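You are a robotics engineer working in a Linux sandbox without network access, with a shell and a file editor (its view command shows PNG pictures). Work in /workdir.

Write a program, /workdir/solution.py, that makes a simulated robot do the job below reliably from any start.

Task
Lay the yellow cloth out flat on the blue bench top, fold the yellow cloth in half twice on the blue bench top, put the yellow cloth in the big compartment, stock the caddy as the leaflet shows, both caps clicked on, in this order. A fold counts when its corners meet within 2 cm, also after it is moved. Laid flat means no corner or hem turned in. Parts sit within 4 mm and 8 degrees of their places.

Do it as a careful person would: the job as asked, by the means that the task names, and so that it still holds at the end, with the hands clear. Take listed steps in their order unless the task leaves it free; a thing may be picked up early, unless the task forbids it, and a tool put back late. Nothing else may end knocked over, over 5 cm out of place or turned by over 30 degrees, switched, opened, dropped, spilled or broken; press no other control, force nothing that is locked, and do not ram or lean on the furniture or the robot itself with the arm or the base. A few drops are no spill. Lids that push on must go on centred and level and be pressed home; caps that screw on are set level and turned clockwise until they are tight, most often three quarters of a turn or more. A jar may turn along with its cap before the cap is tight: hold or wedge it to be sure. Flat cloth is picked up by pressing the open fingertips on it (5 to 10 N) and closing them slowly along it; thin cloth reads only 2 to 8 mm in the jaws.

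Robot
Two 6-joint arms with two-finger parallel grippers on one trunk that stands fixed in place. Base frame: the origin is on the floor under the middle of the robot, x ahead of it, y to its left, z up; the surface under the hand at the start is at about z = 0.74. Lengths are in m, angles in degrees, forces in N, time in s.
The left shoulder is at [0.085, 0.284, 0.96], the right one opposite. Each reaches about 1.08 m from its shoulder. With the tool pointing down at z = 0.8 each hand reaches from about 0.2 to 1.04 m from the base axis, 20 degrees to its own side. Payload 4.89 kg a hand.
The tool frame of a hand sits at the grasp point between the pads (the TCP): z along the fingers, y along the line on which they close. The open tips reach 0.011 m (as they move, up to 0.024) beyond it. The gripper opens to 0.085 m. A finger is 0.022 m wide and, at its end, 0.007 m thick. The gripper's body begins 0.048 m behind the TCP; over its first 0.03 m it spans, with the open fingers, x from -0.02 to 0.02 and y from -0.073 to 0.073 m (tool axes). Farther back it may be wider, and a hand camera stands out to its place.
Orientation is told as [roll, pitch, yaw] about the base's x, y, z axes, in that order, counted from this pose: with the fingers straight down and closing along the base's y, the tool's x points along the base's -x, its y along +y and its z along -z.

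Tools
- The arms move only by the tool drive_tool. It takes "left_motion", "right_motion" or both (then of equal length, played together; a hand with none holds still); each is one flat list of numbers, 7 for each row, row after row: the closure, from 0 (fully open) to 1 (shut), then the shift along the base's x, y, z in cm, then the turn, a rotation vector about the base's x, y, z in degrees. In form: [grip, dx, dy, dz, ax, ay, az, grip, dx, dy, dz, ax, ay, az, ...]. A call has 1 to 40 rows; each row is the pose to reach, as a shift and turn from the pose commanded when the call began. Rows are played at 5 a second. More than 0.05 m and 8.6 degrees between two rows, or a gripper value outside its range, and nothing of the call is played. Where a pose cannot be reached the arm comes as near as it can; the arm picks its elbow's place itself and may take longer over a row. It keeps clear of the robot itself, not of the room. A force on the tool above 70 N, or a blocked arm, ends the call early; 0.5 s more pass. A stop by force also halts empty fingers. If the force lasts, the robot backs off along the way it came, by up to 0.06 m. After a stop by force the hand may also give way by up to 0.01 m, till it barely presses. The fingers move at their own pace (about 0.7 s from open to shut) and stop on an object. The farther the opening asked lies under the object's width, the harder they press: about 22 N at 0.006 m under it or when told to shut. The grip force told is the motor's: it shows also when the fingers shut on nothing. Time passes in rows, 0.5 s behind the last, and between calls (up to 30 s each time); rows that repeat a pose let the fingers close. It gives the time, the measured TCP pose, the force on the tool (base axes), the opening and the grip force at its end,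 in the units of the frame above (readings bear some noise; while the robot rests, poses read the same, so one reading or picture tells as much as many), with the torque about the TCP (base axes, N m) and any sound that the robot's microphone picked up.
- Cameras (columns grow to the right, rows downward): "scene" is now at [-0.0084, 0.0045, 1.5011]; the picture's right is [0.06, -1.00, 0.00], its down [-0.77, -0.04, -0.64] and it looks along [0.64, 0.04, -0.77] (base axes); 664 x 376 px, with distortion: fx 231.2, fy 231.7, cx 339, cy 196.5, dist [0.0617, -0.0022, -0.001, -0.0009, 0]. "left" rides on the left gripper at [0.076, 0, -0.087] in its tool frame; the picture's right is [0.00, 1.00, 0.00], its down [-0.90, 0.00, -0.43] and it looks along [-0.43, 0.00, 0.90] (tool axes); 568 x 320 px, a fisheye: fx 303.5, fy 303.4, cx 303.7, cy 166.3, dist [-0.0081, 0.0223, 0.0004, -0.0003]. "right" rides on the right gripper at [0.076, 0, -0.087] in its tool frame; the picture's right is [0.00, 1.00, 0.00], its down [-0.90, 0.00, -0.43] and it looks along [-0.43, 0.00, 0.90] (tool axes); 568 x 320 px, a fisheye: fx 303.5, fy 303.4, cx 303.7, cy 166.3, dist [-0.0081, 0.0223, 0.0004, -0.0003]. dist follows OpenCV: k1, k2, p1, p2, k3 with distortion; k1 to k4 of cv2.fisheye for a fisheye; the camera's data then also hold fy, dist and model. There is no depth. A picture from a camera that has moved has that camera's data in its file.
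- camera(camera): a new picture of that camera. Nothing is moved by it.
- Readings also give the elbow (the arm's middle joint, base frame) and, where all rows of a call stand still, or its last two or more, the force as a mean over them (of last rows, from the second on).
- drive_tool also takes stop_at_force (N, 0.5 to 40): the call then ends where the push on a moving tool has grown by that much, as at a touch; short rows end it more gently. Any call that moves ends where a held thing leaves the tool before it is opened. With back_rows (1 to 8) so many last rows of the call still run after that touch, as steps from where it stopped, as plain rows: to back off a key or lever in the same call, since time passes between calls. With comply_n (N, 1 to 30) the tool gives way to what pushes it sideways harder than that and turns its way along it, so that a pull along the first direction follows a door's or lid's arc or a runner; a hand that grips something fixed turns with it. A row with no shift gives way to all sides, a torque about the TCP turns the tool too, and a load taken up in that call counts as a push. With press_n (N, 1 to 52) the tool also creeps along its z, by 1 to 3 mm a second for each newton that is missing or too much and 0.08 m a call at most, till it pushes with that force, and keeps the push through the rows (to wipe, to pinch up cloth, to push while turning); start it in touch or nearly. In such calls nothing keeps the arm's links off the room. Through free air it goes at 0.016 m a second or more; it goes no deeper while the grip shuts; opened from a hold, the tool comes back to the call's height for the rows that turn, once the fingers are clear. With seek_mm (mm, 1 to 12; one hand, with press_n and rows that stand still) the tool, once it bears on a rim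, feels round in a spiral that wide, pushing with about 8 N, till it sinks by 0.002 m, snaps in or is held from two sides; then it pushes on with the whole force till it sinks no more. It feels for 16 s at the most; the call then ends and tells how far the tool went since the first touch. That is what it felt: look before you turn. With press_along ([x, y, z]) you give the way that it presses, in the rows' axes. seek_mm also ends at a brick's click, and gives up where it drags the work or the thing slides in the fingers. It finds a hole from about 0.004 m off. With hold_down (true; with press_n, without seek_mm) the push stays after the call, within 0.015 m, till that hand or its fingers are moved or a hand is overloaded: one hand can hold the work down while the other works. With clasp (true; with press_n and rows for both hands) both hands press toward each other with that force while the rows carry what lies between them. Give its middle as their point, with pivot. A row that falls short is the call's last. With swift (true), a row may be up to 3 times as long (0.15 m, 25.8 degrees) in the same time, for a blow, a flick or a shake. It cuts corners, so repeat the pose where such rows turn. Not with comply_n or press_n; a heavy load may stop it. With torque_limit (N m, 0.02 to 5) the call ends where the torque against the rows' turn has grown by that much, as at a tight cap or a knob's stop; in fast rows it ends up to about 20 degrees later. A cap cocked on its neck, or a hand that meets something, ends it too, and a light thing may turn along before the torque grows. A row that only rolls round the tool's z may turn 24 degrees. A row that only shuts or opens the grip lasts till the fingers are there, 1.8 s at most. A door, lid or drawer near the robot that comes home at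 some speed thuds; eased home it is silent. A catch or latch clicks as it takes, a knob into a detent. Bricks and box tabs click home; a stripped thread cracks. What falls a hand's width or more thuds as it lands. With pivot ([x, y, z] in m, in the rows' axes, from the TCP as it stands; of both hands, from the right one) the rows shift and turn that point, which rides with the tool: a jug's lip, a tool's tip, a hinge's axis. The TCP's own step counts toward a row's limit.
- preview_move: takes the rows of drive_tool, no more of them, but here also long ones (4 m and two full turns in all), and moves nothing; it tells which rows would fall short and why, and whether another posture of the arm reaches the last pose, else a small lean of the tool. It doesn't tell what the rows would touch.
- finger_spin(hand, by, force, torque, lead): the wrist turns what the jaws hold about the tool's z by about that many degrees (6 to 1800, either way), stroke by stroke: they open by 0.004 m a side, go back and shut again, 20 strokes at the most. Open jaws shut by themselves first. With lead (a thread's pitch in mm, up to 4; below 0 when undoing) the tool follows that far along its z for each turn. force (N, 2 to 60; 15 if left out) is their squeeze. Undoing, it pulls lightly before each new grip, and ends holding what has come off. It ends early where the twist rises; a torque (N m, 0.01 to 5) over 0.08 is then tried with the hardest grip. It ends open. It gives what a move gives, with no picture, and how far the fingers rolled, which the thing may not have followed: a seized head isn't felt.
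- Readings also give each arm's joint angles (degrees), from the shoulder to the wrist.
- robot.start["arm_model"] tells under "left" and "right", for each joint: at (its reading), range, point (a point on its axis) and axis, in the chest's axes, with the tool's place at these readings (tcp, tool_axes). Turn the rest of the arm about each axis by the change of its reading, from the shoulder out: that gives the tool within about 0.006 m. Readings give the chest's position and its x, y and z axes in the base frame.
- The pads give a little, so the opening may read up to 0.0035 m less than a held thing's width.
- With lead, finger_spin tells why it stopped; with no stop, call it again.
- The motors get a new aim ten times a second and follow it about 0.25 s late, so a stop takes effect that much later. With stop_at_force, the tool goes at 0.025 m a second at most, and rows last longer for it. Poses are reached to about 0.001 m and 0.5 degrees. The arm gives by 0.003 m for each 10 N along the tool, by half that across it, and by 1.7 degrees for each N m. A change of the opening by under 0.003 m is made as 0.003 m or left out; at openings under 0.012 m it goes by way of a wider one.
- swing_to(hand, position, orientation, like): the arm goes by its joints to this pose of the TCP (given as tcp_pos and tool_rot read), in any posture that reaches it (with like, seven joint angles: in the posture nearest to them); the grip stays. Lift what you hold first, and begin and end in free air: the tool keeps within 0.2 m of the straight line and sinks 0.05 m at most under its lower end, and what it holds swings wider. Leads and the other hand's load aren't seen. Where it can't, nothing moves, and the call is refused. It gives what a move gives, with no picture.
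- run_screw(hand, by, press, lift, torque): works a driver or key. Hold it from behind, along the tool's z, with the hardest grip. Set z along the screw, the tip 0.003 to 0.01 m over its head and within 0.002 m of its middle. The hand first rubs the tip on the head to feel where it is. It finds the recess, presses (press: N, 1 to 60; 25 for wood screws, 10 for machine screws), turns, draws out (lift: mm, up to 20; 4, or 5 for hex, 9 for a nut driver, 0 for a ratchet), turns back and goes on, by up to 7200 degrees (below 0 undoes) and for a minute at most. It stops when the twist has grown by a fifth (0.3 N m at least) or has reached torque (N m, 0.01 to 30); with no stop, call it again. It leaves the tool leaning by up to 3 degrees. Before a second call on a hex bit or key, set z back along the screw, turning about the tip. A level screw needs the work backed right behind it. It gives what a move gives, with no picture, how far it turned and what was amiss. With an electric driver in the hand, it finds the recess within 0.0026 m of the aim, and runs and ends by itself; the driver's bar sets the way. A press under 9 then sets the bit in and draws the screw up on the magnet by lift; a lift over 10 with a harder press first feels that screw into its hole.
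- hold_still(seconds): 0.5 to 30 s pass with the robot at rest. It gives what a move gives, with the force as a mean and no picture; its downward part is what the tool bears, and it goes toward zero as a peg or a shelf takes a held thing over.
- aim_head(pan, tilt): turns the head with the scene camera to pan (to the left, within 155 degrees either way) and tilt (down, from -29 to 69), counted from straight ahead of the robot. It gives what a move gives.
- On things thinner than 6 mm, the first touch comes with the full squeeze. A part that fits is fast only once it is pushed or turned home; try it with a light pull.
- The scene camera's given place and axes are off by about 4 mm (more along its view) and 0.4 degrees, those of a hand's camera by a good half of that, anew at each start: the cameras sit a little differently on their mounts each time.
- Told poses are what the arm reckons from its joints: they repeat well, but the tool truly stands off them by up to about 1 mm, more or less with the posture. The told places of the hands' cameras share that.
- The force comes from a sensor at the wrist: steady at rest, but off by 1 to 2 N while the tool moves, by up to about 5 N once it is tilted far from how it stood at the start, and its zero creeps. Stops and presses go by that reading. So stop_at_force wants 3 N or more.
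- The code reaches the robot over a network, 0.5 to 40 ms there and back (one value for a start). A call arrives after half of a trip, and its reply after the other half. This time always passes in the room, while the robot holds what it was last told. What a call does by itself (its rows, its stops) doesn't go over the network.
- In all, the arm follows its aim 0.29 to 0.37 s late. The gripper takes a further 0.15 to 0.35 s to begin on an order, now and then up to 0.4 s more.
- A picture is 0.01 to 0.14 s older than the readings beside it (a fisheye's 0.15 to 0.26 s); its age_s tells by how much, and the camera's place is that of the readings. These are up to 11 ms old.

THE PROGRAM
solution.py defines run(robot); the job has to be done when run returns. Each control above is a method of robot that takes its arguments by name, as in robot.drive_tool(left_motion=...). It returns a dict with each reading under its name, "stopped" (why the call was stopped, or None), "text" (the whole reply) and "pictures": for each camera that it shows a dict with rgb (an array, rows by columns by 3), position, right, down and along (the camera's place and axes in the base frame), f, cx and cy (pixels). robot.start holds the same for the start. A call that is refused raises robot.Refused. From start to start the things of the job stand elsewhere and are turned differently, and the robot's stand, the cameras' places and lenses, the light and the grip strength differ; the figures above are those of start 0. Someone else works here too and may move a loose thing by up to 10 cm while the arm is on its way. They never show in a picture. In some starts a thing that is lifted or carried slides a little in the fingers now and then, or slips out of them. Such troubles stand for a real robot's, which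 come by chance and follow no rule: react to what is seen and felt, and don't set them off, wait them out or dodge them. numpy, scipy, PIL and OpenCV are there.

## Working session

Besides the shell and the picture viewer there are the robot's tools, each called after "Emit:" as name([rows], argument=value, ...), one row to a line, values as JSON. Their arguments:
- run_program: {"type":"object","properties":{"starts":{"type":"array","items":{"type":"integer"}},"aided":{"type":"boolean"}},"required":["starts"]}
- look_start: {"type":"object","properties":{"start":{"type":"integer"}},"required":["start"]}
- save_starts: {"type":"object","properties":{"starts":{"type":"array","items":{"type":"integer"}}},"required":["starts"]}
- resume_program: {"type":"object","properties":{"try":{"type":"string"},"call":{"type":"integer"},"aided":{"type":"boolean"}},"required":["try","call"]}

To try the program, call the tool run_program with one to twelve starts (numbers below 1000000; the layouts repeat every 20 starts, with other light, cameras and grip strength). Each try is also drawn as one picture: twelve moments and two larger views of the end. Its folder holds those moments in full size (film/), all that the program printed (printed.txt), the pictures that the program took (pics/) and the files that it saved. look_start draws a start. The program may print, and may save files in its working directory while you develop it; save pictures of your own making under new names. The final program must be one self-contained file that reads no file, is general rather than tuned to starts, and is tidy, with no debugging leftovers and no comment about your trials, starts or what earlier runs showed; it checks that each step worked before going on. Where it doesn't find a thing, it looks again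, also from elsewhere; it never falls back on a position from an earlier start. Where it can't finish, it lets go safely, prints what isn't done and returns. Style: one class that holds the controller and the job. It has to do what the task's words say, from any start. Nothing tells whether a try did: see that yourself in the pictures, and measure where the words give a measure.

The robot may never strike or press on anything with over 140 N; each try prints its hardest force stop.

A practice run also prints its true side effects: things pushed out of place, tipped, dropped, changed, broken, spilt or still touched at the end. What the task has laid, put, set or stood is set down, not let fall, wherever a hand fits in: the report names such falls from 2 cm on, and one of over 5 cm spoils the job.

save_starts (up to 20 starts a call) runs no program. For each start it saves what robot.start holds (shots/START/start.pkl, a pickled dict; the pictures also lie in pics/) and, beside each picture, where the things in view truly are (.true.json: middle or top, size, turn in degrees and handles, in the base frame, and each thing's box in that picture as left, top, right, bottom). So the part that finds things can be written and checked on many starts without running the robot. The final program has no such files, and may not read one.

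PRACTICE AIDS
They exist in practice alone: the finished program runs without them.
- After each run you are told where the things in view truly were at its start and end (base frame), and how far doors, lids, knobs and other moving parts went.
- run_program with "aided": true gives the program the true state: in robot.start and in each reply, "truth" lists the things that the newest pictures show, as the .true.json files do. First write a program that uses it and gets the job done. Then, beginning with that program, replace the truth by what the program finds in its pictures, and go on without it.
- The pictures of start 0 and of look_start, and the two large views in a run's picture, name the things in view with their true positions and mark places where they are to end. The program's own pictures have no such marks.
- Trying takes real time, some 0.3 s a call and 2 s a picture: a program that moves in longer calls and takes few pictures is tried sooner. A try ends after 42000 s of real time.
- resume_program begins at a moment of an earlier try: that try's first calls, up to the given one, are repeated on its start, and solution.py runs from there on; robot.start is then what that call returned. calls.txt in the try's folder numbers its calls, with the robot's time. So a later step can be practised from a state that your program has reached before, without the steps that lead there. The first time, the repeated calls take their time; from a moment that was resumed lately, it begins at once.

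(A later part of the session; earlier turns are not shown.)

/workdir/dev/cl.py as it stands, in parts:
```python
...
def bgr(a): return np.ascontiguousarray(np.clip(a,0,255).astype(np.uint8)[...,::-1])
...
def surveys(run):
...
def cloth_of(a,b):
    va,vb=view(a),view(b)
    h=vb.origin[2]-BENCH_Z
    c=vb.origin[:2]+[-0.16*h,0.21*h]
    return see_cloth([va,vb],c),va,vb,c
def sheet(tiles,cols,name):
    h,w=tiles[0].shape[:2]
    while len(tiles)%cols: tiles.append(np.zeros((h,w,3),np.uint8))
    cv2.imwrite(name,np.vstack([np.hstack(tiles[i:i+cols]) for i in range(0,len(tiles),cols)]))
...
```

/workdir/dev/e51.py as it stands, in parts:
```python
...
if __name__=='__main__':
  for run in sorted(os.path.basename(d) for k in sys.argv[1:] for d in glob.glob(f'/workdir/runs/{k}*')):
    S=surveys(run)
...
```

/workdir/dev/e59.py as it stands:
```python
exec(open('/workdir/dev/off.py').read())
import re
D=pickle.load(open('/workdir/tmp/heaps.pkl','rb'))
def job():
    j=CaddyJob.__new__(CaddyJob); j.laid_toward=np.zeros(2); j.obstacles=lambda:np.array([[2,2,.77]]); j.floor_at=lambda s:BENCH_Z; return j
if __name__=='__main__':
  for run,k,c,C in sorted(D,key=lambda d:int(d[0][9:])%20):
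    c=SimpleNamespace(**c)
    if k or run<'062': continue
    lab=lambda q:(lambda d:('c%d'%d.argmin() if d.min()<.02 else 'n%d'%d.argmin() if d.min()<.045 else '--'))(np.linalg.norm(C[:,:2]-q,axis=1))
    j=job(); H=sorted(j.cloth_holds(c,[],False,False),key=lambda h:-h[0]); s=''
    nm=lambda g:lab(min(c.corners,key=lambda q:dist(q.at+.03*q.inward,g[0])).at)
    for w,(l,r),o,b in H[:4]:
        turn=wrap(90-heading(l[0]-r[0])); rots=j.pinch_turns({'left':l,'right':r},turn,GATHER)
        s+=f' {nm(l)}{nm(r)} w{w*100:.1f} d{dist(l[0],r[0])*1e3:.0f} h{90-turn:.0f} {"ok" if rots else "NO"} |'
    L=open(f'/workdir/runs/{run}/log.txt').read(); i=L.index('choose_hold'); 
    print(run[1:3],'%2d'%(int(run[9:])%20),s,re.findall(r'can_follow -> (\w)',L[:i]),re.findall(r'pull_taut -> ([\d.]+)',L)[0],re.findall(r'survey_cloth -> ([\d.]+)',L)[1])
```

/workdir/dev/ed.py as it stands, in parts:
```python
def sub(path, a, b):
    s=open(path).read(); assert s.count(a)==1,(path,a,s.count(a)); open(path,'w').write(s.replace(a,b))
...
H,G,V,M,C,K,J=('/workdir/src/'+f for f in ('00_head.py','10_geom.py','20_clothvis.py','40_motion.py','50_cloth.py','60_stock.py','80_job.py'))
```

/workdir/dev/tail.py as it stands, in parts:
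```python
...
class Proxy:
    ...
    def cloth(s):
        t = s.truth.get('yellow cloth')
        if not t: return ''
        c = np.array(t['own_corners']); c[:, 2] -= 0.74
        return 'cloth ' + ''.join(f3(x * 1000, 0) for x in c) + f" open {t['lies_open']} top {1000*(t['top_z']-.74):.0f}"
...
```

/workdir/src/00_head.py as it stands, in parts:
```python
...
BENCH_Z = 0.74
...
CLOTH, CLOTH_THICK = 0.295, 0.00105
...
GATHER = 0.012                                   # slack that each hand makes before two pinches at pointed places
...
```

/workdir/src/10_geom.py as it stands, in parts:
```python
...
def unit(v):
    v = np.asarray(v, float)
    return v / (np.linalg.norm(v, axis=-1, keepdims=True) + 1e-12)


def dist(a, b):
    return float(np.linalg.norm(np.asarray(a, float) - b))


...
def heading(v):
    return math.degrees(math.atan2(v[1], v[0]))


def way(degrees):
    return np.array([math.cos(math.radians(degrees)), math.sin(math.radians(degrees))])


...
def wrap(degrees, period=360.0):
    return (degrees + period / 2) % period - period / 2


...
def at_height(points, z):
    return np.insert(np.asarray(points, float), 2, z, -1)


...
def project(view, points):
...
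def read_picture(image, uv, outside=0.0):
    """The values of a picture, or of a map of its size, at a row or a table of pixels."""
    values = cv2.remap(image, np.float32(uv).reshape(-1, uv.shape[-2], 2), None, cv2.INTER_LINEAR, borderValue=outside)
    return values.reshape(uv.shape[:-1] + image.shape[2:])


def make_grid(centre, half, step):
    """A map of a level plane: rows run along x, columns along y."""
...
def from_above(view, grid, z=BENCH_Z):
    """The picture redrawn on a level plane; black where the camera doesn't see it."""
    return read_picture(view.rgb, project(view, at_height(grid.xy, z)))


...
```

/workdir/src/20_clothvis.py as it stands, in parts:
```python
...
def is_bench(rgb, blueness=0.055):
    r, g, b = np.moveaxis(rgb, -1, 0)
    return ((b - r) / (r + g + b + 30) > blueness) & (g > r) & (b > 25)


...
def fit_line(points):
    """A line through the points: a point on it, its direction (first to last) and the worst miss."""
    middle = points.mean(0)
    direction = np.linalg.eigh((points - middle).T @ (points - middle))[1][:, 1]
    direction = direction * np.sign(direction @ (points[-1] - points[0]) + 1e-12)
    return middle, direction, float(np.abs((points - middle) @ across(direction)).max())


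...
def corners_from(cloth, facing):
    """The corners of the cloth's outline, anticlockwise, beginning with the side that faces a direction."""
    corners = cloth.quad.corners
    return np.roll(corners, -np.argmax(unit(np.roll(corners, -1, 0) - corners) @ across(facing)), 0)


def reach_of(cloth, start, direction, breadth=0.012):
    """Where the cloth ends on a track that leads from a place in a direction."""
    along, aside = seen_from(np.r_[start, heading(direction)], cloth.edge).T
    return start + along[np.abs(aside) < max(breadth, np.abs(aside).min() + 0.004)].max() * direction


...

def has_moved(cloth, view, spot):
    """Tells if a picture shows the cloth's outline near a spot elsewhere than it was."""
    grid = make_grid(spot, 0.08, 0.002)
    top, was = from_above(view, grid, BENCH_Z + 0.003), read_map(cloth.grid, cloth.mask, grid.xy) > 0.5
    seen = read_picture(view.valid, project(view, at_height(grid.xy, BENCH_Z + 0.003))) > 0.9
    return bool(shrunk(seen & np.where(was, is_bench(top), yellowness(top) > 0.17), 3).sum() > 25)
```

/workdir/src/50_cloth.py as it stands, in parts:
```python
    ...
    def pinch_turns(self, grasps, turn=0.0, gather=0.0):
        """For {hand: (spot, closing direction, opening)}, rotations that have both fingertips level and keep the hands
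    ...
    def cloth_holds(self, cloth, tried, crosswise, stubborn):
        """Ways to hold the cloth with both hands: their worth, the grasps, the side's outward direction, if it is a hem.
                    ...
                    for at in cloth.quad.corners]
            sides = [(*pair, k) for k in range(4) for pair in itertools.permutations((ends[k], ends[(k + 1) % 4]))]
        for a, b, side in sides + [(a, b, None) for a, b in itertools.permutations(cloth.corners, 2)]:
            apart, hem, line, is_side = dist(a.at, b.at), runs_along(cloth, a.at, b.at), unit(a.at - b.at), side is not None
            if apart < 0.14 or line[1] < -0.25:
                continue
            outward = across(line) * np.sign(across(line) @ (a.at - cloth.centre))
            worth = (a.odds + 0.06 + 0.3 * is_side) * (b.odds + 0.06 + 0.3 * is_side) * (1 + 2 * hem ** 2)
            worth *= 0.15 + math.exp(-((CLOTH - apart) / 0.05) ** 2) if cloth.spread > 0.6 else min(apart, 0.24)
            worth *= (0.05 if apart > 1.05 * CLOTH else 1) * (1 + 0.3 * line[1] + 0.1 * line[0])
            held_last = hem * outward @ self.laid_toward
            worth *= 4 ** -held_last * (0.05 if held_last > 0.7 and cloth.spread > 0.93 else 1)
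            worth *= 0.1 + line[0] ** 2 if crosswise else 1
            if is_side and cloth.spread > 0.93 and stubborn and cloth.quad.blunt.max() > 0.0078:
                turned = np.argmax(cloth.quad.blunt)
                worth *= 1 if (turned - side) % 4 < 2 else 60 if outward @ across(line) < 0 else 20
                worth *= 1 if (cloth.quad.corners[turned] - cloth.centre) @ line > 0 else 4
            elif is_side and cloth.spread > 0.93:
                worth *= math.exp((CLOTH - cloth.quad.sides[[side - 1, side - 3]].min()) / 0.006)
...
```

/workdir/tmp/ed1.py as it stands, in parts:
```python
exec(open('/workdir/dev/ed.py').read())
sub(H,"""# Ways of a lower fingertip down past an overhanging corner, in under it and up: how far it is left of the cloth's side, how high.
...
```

View /workdir/tmp/a.png

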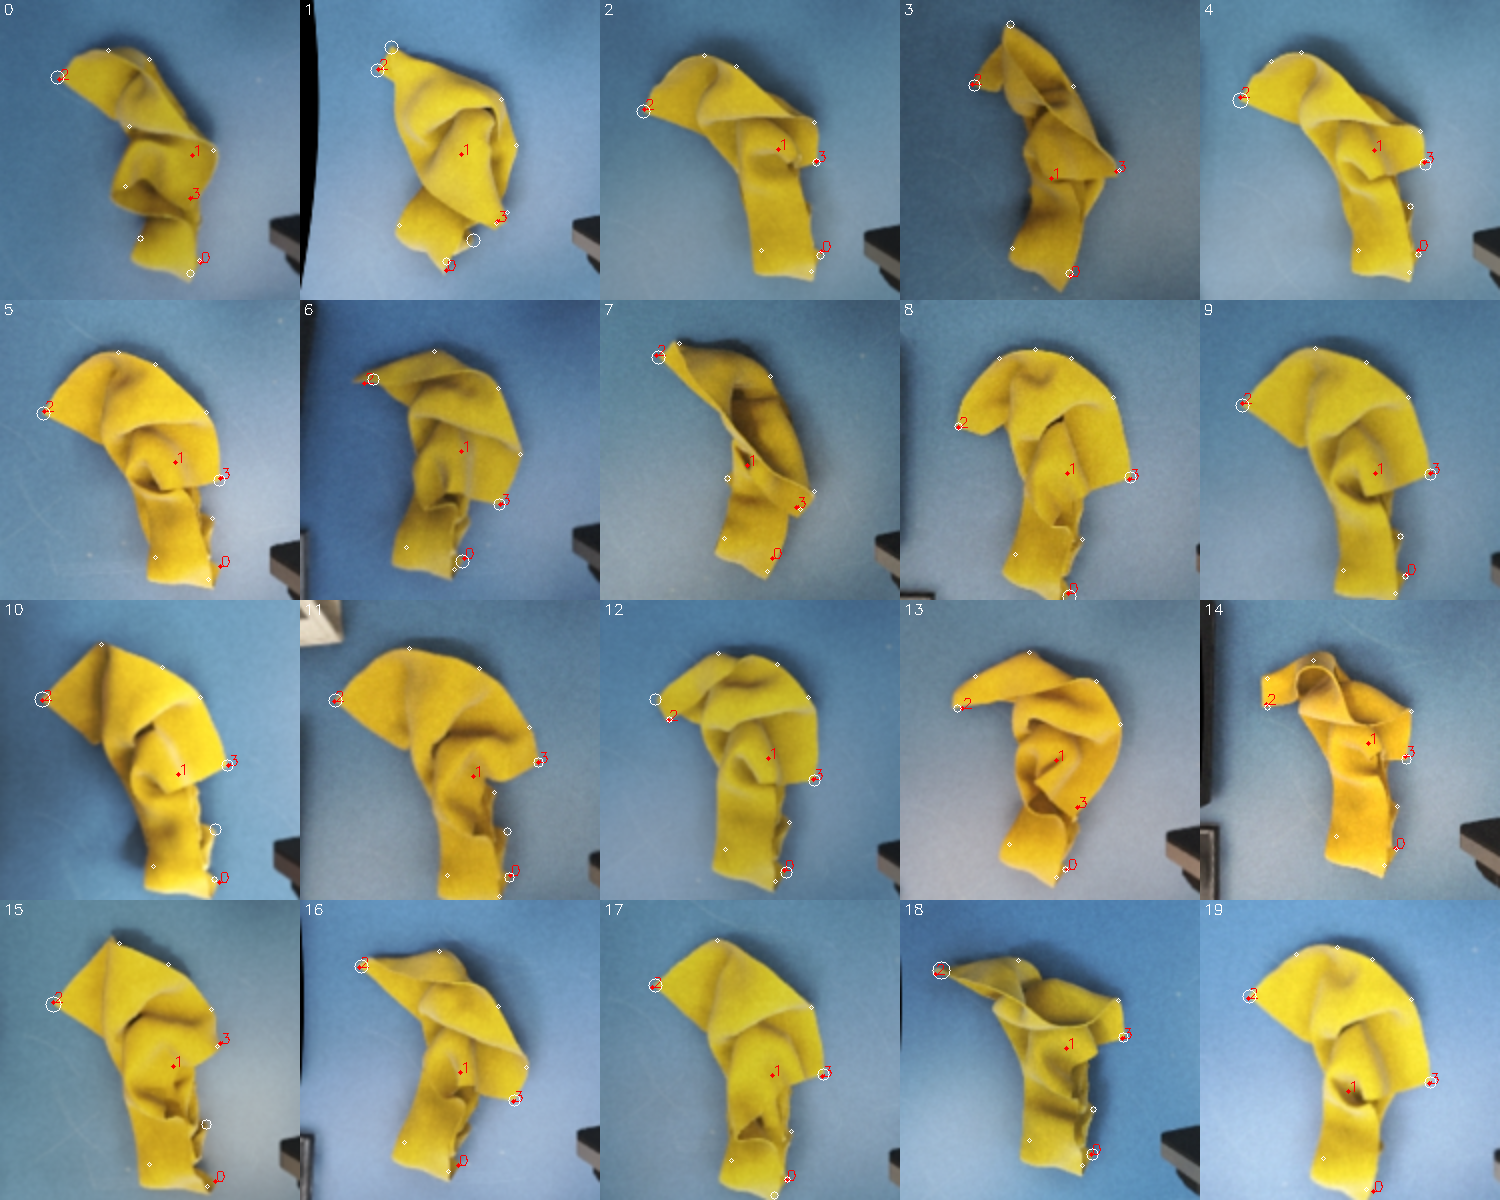

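```bash
cd /workdir && cat dev/ed.py; python - <<'E'
exec(open('/workdir/dev/ed.py').read())
sub(C,"""            worth *= 0.15 + math.exp(-((CLOTH - apart) / 0.05) ** 2) if cloth.spread > 0.6 else min(apart, 0.24)
""","""            worth *= 0.15 + math.exp(-((CLOTH - apart) / 0.05) ** 2) if cloth.spread > 0.6 else min(apart, 0.24)
            worth *= np.interp(length_spanned(cloth, a.at, b.at), (0.62, 0.82), (1, 0.08)) if cloth.spread < 0.3 else 1
""")
sub(V,'''def has_moved(''','''def length_spanned(cloth, a, b):
    """The share of the cloth's length that lies between two places."""
    along = fit_line(cloth.edge)[1]
    return abs((a - b) @ along) / np.ptp(cloth.edge @ along)


def has_moved(''')
E
cd dev; cat > e61.py <<'E'
from e59 import *
for run,k,c,C in sorted(D,key=lambda d:int(d[0][9:])%20):
    c=SimpleNamespace(**c)
    if k: continue
    lab=lambda q:(lambda d:('c%d'%d.argmin() if d.min()<.02 else 'n%d'%d.argmin() if d.min()<.045 else '--'))(np.linalg.norm(C[:,:2]-q,axis=1))
    j=job(); H=sorted(j.cloth_holds(c,[],False,False),key=lambda h:-h[0]); s=''
    at=lambda g:min(c.corners,key=lambda q:dist(q.at+.03*q.inward,g[0])).at
    for w,(l,r),o,b in H[:3]:
        turn=wrap(90-heading(l[0]-r[0])); rots=j.pinch_turns({'left':l,'right':r},turn,GATHER)
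        s+=f' {lab(at(l))}{lab(at(r))} w{w*100:4.1f} d{dist(l[0],r[0])*1e3:.0f} s{length_spanned(c,at(l),at(r)):.2f} {"ok" if rots else "NO"} |'
    print(run[1:3],'%2d'%(int(run[9:])%20),s)
E
python e61.py
```

```text
def sub(path, a, b):
    s=open(path).read(); assert s.count(a)==1,(path,a,s.count(a)); open(path,'w').write(s.replace(a,b))
def between(path, a, b, new):
    s=open(path).read(); i=s.index(a); j=s.index(b,i+1); open(path,'w').write(s[:i]+new+s[j:])
H,G,V,M,C,K,J=('/workdir/src/'+f for f in ('00_head.py','10_geom.py','20_clothvis.py','40_motion.py','50_cloth.py','60_stock.py','80_job.py'))
40  0  c2-- w 2.1 d174 s0.74 ok | c2n1 w 1.5 d138 s0.52 ok | c2c0 w 0.4 d196 s0.95 ok |
48  0  c2-- w 2.4 d174 s0.74 ok | c2n1 w 1.5 d137 s0.51 ok | c2c0 w 0.6 d203 s0.91 ok |
62  0  c2-- w 2.2 d175 s0.75 ok | c2n1 w 1.7 d138 s0.51 ok | c2c0 w 0.9 d199 s0.96 ok |
64  0  c2-- w 2.2 d174 s0.74 ok | c2n1 w 1.5 d139 s0.52 ok | c2c0 w 0.7 d203 s0.93 ok |
40  1  c2n3 w 1.2 d170 s0.85 ok | n2-- w 1.2 d125 s0.56 ok | c2-- w 1.1 d126 s0.47 ok |
48  1  c2n3 w 1.5 d171 s0.85 ok | c2-- w 1.1 d126 s0.46 ok | n2n3 w 1.1 d163 s0.94 ok |
51  1  c2n3 w 1.5 d171 s0.86 ok | n2n3 w 1.2 d163 s0.95 ok | n2-- w 1.2 d123 s0.56 ok |
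62  1  c2n3 w 1.2 d170 s0.85 ok | n2-- w 1.2 d124 s0.56 ok | c2-- w 1.1 d125 s0.47 ok |
64  1  n2-- w 1.1 d124 s0.55 ok | c2-- w 1.1 d126 s0.46 ok | c2n3 w 1.1 d171 s0.85 ok |
65  1  c2n3 w 1.4 d170 s0.85 ok | n2n3 w 1.1 d163 s0.95 ok | n2-- w 1.1 d124 s0.57 ok |
40  2  c2c3 w19.6 d126 s0.56 ok | c2n3 w 1.4 d128 s0.41 ok | c2-- w 1.3 d173 s0.73 NO |
48  2  c2c3 w17.8 d125 s0.56 ok | c2n3 w 1.4 d127 s0.42 ok | c2-- w 1.1 d172 s0.74 NO |
62  2  c2c3 w11.2 d125 s0.55 ok | c2n3 w 1.2 d129 s0.42 ok | c2-- w 1.2 d171 s0.73 NO |
65  2  c2c3 w18.5 d127 s0.55 ok | c2n3 w 1.4 d129 s0.41 ok | c2-- w 1.4 d172 s0.73 NO |
40  3  c2c3 w 5.5 d108 s0.44 ok | c2c0 w 2.8 d176 s0.79 ok | --c3 w 2.7 d102 s0.62 ok |
48  3  c2c3 w 5.9 d123 s0.43 ok | --c3 w 3.9 d115 s0.63 ok | c2c0 w 2.8 d169 s0.78 ok |
62  3  c2c3 w 4.2 d111 s0.43 ok | --c3 w 2.4 d107 s0.63 ok | c2c0 w 2.1 d172 s0.78 ok |
64  3  c2c3 w 5.4 d124 s0.43 ok | --c3 w 3.2 d116 s0.62 ok | c2c0 w 2.4 d184 s0.78 ok |
65  3  c2c3 w 6.6 d123 s0.43 ok | --c3 w 4.3 d105 s0.60 ok | c2-- w 2.5 d163 s0.61 ok |
40  4  c2c3 w20.6 d137 s0.62 ok | c2-- w 4.1 d173 s0.73 ok | c2c3 w 1.5 d140 s0.62 ok |
51  4  c2c3 w20.7 d138 s0.62 ok | c2n0 w 4.7 d173 s0.73 ok | c2c3 w 1.5 d142 s0.62 ok |
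62  4  c2c3 w18.0 d139 s0.62 ok | c2n3 w 5.2 d169 s0.73 ok | c2c3 w 1.3 d144 s0.62 ok |
65  4  c2c3 w20.4 d138 s0.62 ok | c2n3 w 3.5 d173 s0.73 ok | c2c3 w 1.5 d142 s0.62 ok |
40  5  c2c3 w22.8 d136 s0.57 ok | c2n3 w 5.5 d174 s0.69 ok | c2-- w 2.1 d171 s0.71 ok |
51  5  c2c3 w19.0 d136 s0.57 ok | c2n3 w 4.9 d173 s0.69 ok | c2-- w 1.9 d171 s0.71 ok |
64  5  c2c3 w20.7 d137 s0.57 ok | c2n3 w10.0 d170 s0.69 ok | c2-- w 2.1 d172 s0.72 ok |
40  6  c2c3 w 1.2 d126 s0.65 ok | --c3 w 0.4 d123 s0.72 ok | --c0 w 0.4 d172 s0.77 ok |
51  6  c2c3 w14.4 d123 s0.60 ok | c2c0 w 1.5 d183 s0.85 ok | c2-- w 1.1 d119 s0.38 ok |
64  6  c2c3 w 1.2 d137 s0.65 ok | --c3 w 0.4 d123 s0.72 ok | --c0 w 0.3 d173 s0.77 ok |
40  7  c2c3 w 1.7 d167 s0.76 ok | c2c3 w 1.2 d163 s0.76 ok | n2n1 w 0.9 d129 s0.57 NO |
51  7  c2c3 w 1.8 d169 s0.76 ok | c2c3 w 1.2 d148 s0.76 ok | n2n1 w 0.9 d124 s0.58 NO |
64  7  c2c3 w 1.6 d167 s0.77 ok | c2c3 w 1.1 d148 s0.77 ok | n2n1 w 1.0 d131 s0.57 NO |
65  7  n2n1 w 1.3 d132 s0.58 NO | c2c3 w 1.0 d164 s0.77 ok | c2-- w 0.7 d184 s0.79 ok |
40  8  n2c3 w10.7 d126 s0.41 ok | n2-- w 1.5 d153 s0.63 ok | n2-- w 1.1 d151 s0.66 NO |
51  8  c2c3 w 7.5 d126 s0.29 ok | c2c0 w 4.3 d188 s0.73 ok | c2-- w 1.0 d152 s0.51 ok |
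64  8  n2c3 w13.1 d127 s0.41 ok | n2-- w 3.2 d154 s0.64 ok | n2-- w 1.4 d150 s0.65 NO |
65  8  n2c3 w12.8 d127 s0.41 ok | n2-- w 3.4 d154 s0.65 ok | --c3 w 2.0 d118 s0.25 ok |
40  9  c2c3 w16.1 d143 s0.50 ok | c2-- w 1.9 d181 s0.73 ok | c2c0 w 1.5 d207 s0.84 ok |
51  9  c2c3 w16.8 d144 s0.51 ok | c2n0 w 8.6 d173 s0.69 ok | c2-- w 1.9 d182 s0.73 ok |
64  9  c2c3 w17.2 d145 s0.51 ok | c2n0 w 8.3 d173 s0.69 ok | c2-- w 1.8 d183 s0.73 ok |
65  9  c2c3 w16.8 d145 s0.51 ok | c2n0 w 8.2 d173 s0.69 ok | c2-- w 2.0 d182 s0.73 ok |
40 10  c2c3 w14.8 d140 s0.52 ok | c2-- w13.9 d187 s0.72 ok | c2-- w 2.0 d185 s0.74 ok |
51 10  c2c3 w16.1 d139 s0.53 ok | c2-- w12.3 d183 s0.72 ok | c2-- w 1.7 d184 s0.74 ok |
64 10  c2c3 w16.1 d140 s0.52 ok | c2-- w 8.4 d184 s0.72 ok | c2-- w 1.9 d185 s0.74 ok |
40 11  c2c3 w13.5 d156 s0.52 ok | c2n0 w 9.0 d186 s0.71 ok | c2n1 w 8.2 d151 s0.55 ok |
51 11  c2c3 w11.3 d155 s0.51 ok | c2n0 w 9.8 d186 s0.70 ok | c2n1 w 5.9 d150 s0.55 ok |
64 11  c2c3 w12.7 d155 s0.52 ok | c2n1 w 9.2 d150 s0.55 ok | c2n0 w 6.1 d189 s0.70 ok |
65 11  c2c3 w11.1 d155 s0.52 ok | c2n0 w11.1 d185 s0.71 ok | c2n1 w 9.5 d143 s0.55 ok |
48 12  n2c3 w10.9 d124 s0.48 ok | n2-- w10.0 d146 s0.63 ok | c2c3 w 4.2 d131 s0.38 ok |
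51 12  n2c3 w12.8 d124 s0.48 ok | c2c3 w 5.7 d131 s0.38 ok | n2-- w 4.2 d151 s0.63 ok |
62 12  n2c3 w 9.7 d123 s0.48 ok | c2c3 w 5.4 d131 s0.38 ok | n2-- w 4.4 d150 s0.62 ok |
65 12  n2c3 w10.6 d123 s0.48 ok | n2-- w 7.1 d144 s0.63 ok | c2c3 w 5.5 d131 s0.38 ok |
48 13  c2-- w 1.0 d154 s0.63 NO | c2-- w 0.6 d129 s0.19 ok | c0-- w 0.4 d122 s0.61 ok |
62 13  c2-- w 1.1 d154 s0.63 NO | c2c0 w 0.8 d182 s0.78 ok | c2-- w 0.8 d108 s0.02 ok |
48 14  n2c0 w 0.4 d141 s0.72 NO | --c0 w 0.3 d120 s0.71 ok | c0-- w 0.3 d120 s0.71 ok |
62 14  c2c3 w 3.1 d113 s0.46 ok | n2c3 w 1.3 d105 s0.58 ok | c2-- w 0.6 d157 s0.66 NO |
65 14  c2c3 w 5.5 d113 s0.46 ok | n2c3 w 1.8 d104 s0.57 ok | c2-- w 0.7 d158 s0.66 NO |
48 15  c2-- w28.0 d164 s0.62 ok | c2c0 w 3.0 d205 s0.84 ok | c2c3 w 2.2 d126 s0.36 ok |
62 15  c2-- w17.4 d165 s0.62 ok | c2-- w 2.1 d173 s0.69 ok | c2c3 w 2.0 d127 s0.36 ok |
65 15  c2-- w15.5 d167 s0.62 ok | c2-- w 2.1 d173 s0.69 ok | c2c3 w 1.8 d127 s0.36 ok |
48 16  c2c3 w14.1 d156 s0.73 ok | c2c0 w 1.9 d200 s0.97 ok | c2c3 w 1.7 d159 s0.73 ok |
62 16  c2c3 w11.2 d153 s0.72 ok | c2c3 w 1.3 d156 s0.72 ok | c2-- w 0.9 d106 s0.29 ok |
48 17  c2c3 w14.7 d134 s0.50 ok | c2-- w 1.3 d179 s0.73 ok | --n0 w 1.2 d148 s0.67 ok |
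51 17  c2c3 w15.6 d134 s0.49 ok | c2-- w 2.3 d173 s0.67 ok | c2-- w 1.5 d179 s0.72 ok |
62 17  c2c3 w17.9 d136 s0.50 ok | c2n0 w 3.4 d175 s0.69 ok | c2-- w 1.5 d180 s0.73 ok |
65 17  c2c3 w18.7 d136 s0.50 ok | c2-- w 2.9 d174 s0.69 ok | c2-- w 1.5 d180 s0.74 ok |
48 18  c3c0 w 1.6 d151 s0.38 NO | c0c3 w 1.4 d151 s0.38 ok | c2c3 w 1.4 d137 s0.59 ok |
51 18  c2c3 w16.4 d137 s0.59 ok | c2c3 w 3.9 d142 s0.59 ok | c2c0 w 1.9 d203 s0.97 ok |
64 18  n2c3 w 1.1 d119 s0.53 ok | --c3 w 0.8 d103 s0.54 ok | n0c3 w 0.3 d136 s0.46 ok |
48 19  c2c3 w13.4 d145 s0.47 ok | c2-- w 1.0 d119 s0.15 ok | c2c0 w 1.0 d180 s0.87 ok |
62 19  c2c3 w16.9 d145 s0.48 ok | c2-- w 1.8 d168 s0.70 ok | c2-- w 1.1 d119 s0.14 ok |
64 19  c2c3 w16.0 d145 s0.48 ok | c2-- w 1.0 d119 s0.14 ok | --c3 w 1.0 d117 s0.22 ok |
```

```bash
cd /workdir && python - <<'E'
exec(open('/workdir/dev/ed.py').read())
sub(C,"(0.62, 0.82), (1, 0.08))","(0.62, 0.82), (1, 0.12))")
E
cd dev; cat > e62.py <<'E'
from cl import *
tiles=[]
for run in sorted(os.path.basename(d) for k in ('082','089') for d in glob.glob(f'/workdir/runs/{k}*')):
    S=surveys(run); prev=0
    for k,(a,b) in enumerate(S):
        if k<len(S)-4 and not (run[-3:]=='226' and k in(4,5,6)): continue
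        cl,va,vb,c=cloth_of(a,b)
        if cl is None or cl.quad is None or not .45<cl.spread<.55 or cl.quad.wavy>.02: continue
        FL,NL,NR,FR=corners_from(cl,way(90)); near=unit(NR-FR); right=unit(FR-FL)
        xs=np.arange(-.06,.06,.0005)+NL[0]; y=NL[1]+.03
        rgb=read_picture(va.rgb,project(va,at_height(np.c_[xs,0*xs+y],BENCH_Z))); isb=is_bench(rgb)
        edge=xs[np.flatnonzero(~isb[:200]).max()]
        tip=FL+.031*right+CLOTH/2*near
        print(run[-3:],k,'overhang at tip vs visual edge %.1f'%(1e3*(edge-tip[0])),'heading %.1f'%heading(-right),'seen %.1f'%(1e3*(edge-reach_of(cl,FL+.031*right,near,.003)[0])))
        g=make_grid([edge,NL[1]-.02],.06,.0005); im=bgr(from_above(va,g))[::-1,::-1].copy(); cv2.putText(im,f'{run[-3:]} {k}',(3,14),0,.5,(255,255,255),1); tiles.append(im)
sheet(tiles,7,'/workdir/tmp/a.png')
E
python e62.py
```

```text
212 5 overhang at tip vs visual edge 26.3 heading 100.4 seen 21.9
213 6 overhang at tip vs visual edge 26.8 heading 100.1 seen 26.5
214 3 overhang at tip vs visual edge 28.7 heading 100.7 seen 26.7
215 13 overhang at tip vs visual edge 25.1 heading 99.8 seen 23.1
216 5 overhang at tip vs visual edge 28.7 heading 100.5 seen 27.3
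217 11 overhang at tip vs visual edge 26.9 heading 100.3 seen 27.3
218 5 overhang at tip vs visual edge 26.1 heading 100.0 seen 24.8
219 4 overhang at tip vs visual edge 25.9 heading 100.5 seen 22.1
220 7 overhang at tip vs visual edge 24.2 heading 100.3 seen 13.6
221 7 overhang at tip vs visual edge 29.2 heading 100.6 seen 20.2
222 4 overhang at tip vs visual edge 29.9 heading 100.2 seen 25.6
223 5 overhang at tip vs visual edge 29.6 heading 101.1 seen 15.4
224 5 overhang at tip vs visual edge 27.6 heading 99.6 seen 27.1
225 17 overhang at tip vs visual edge 28.0 heading 100.8 seen 21.2
226 5 overhang at tip vs visual edge 29.4 heading 100.9 seen 25.8
226 6 overhang at tip vs visual edge 29.3 heading 100.2 seen 26.3
227 18 overhang at tip vs visual edge 23.9 heading 100.8 seen 23.3
229 5 overhang at tip vs visual edge 25.7 heading 99.0 seen 22.7
230 6 overhang at tip vs visual edge 25.0 heading 99.4 seen 23.2
231 11 overhang at tip vs visual edge 25.7 heading 100.8 seen 23.2
232 5 overhang at tip vs visual edge 28.4 heading 99.8 seen 26.9
233 5 overhang at tip vs visual edge 26.2 heading 100.6 seen 17.1
234 3 overhang at tip vs visual edge 25.9 heading 99.9 seen 23.7
235 9 overhang at tip vs visual edge 26.5 heading 100.4 seen 24.3
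```

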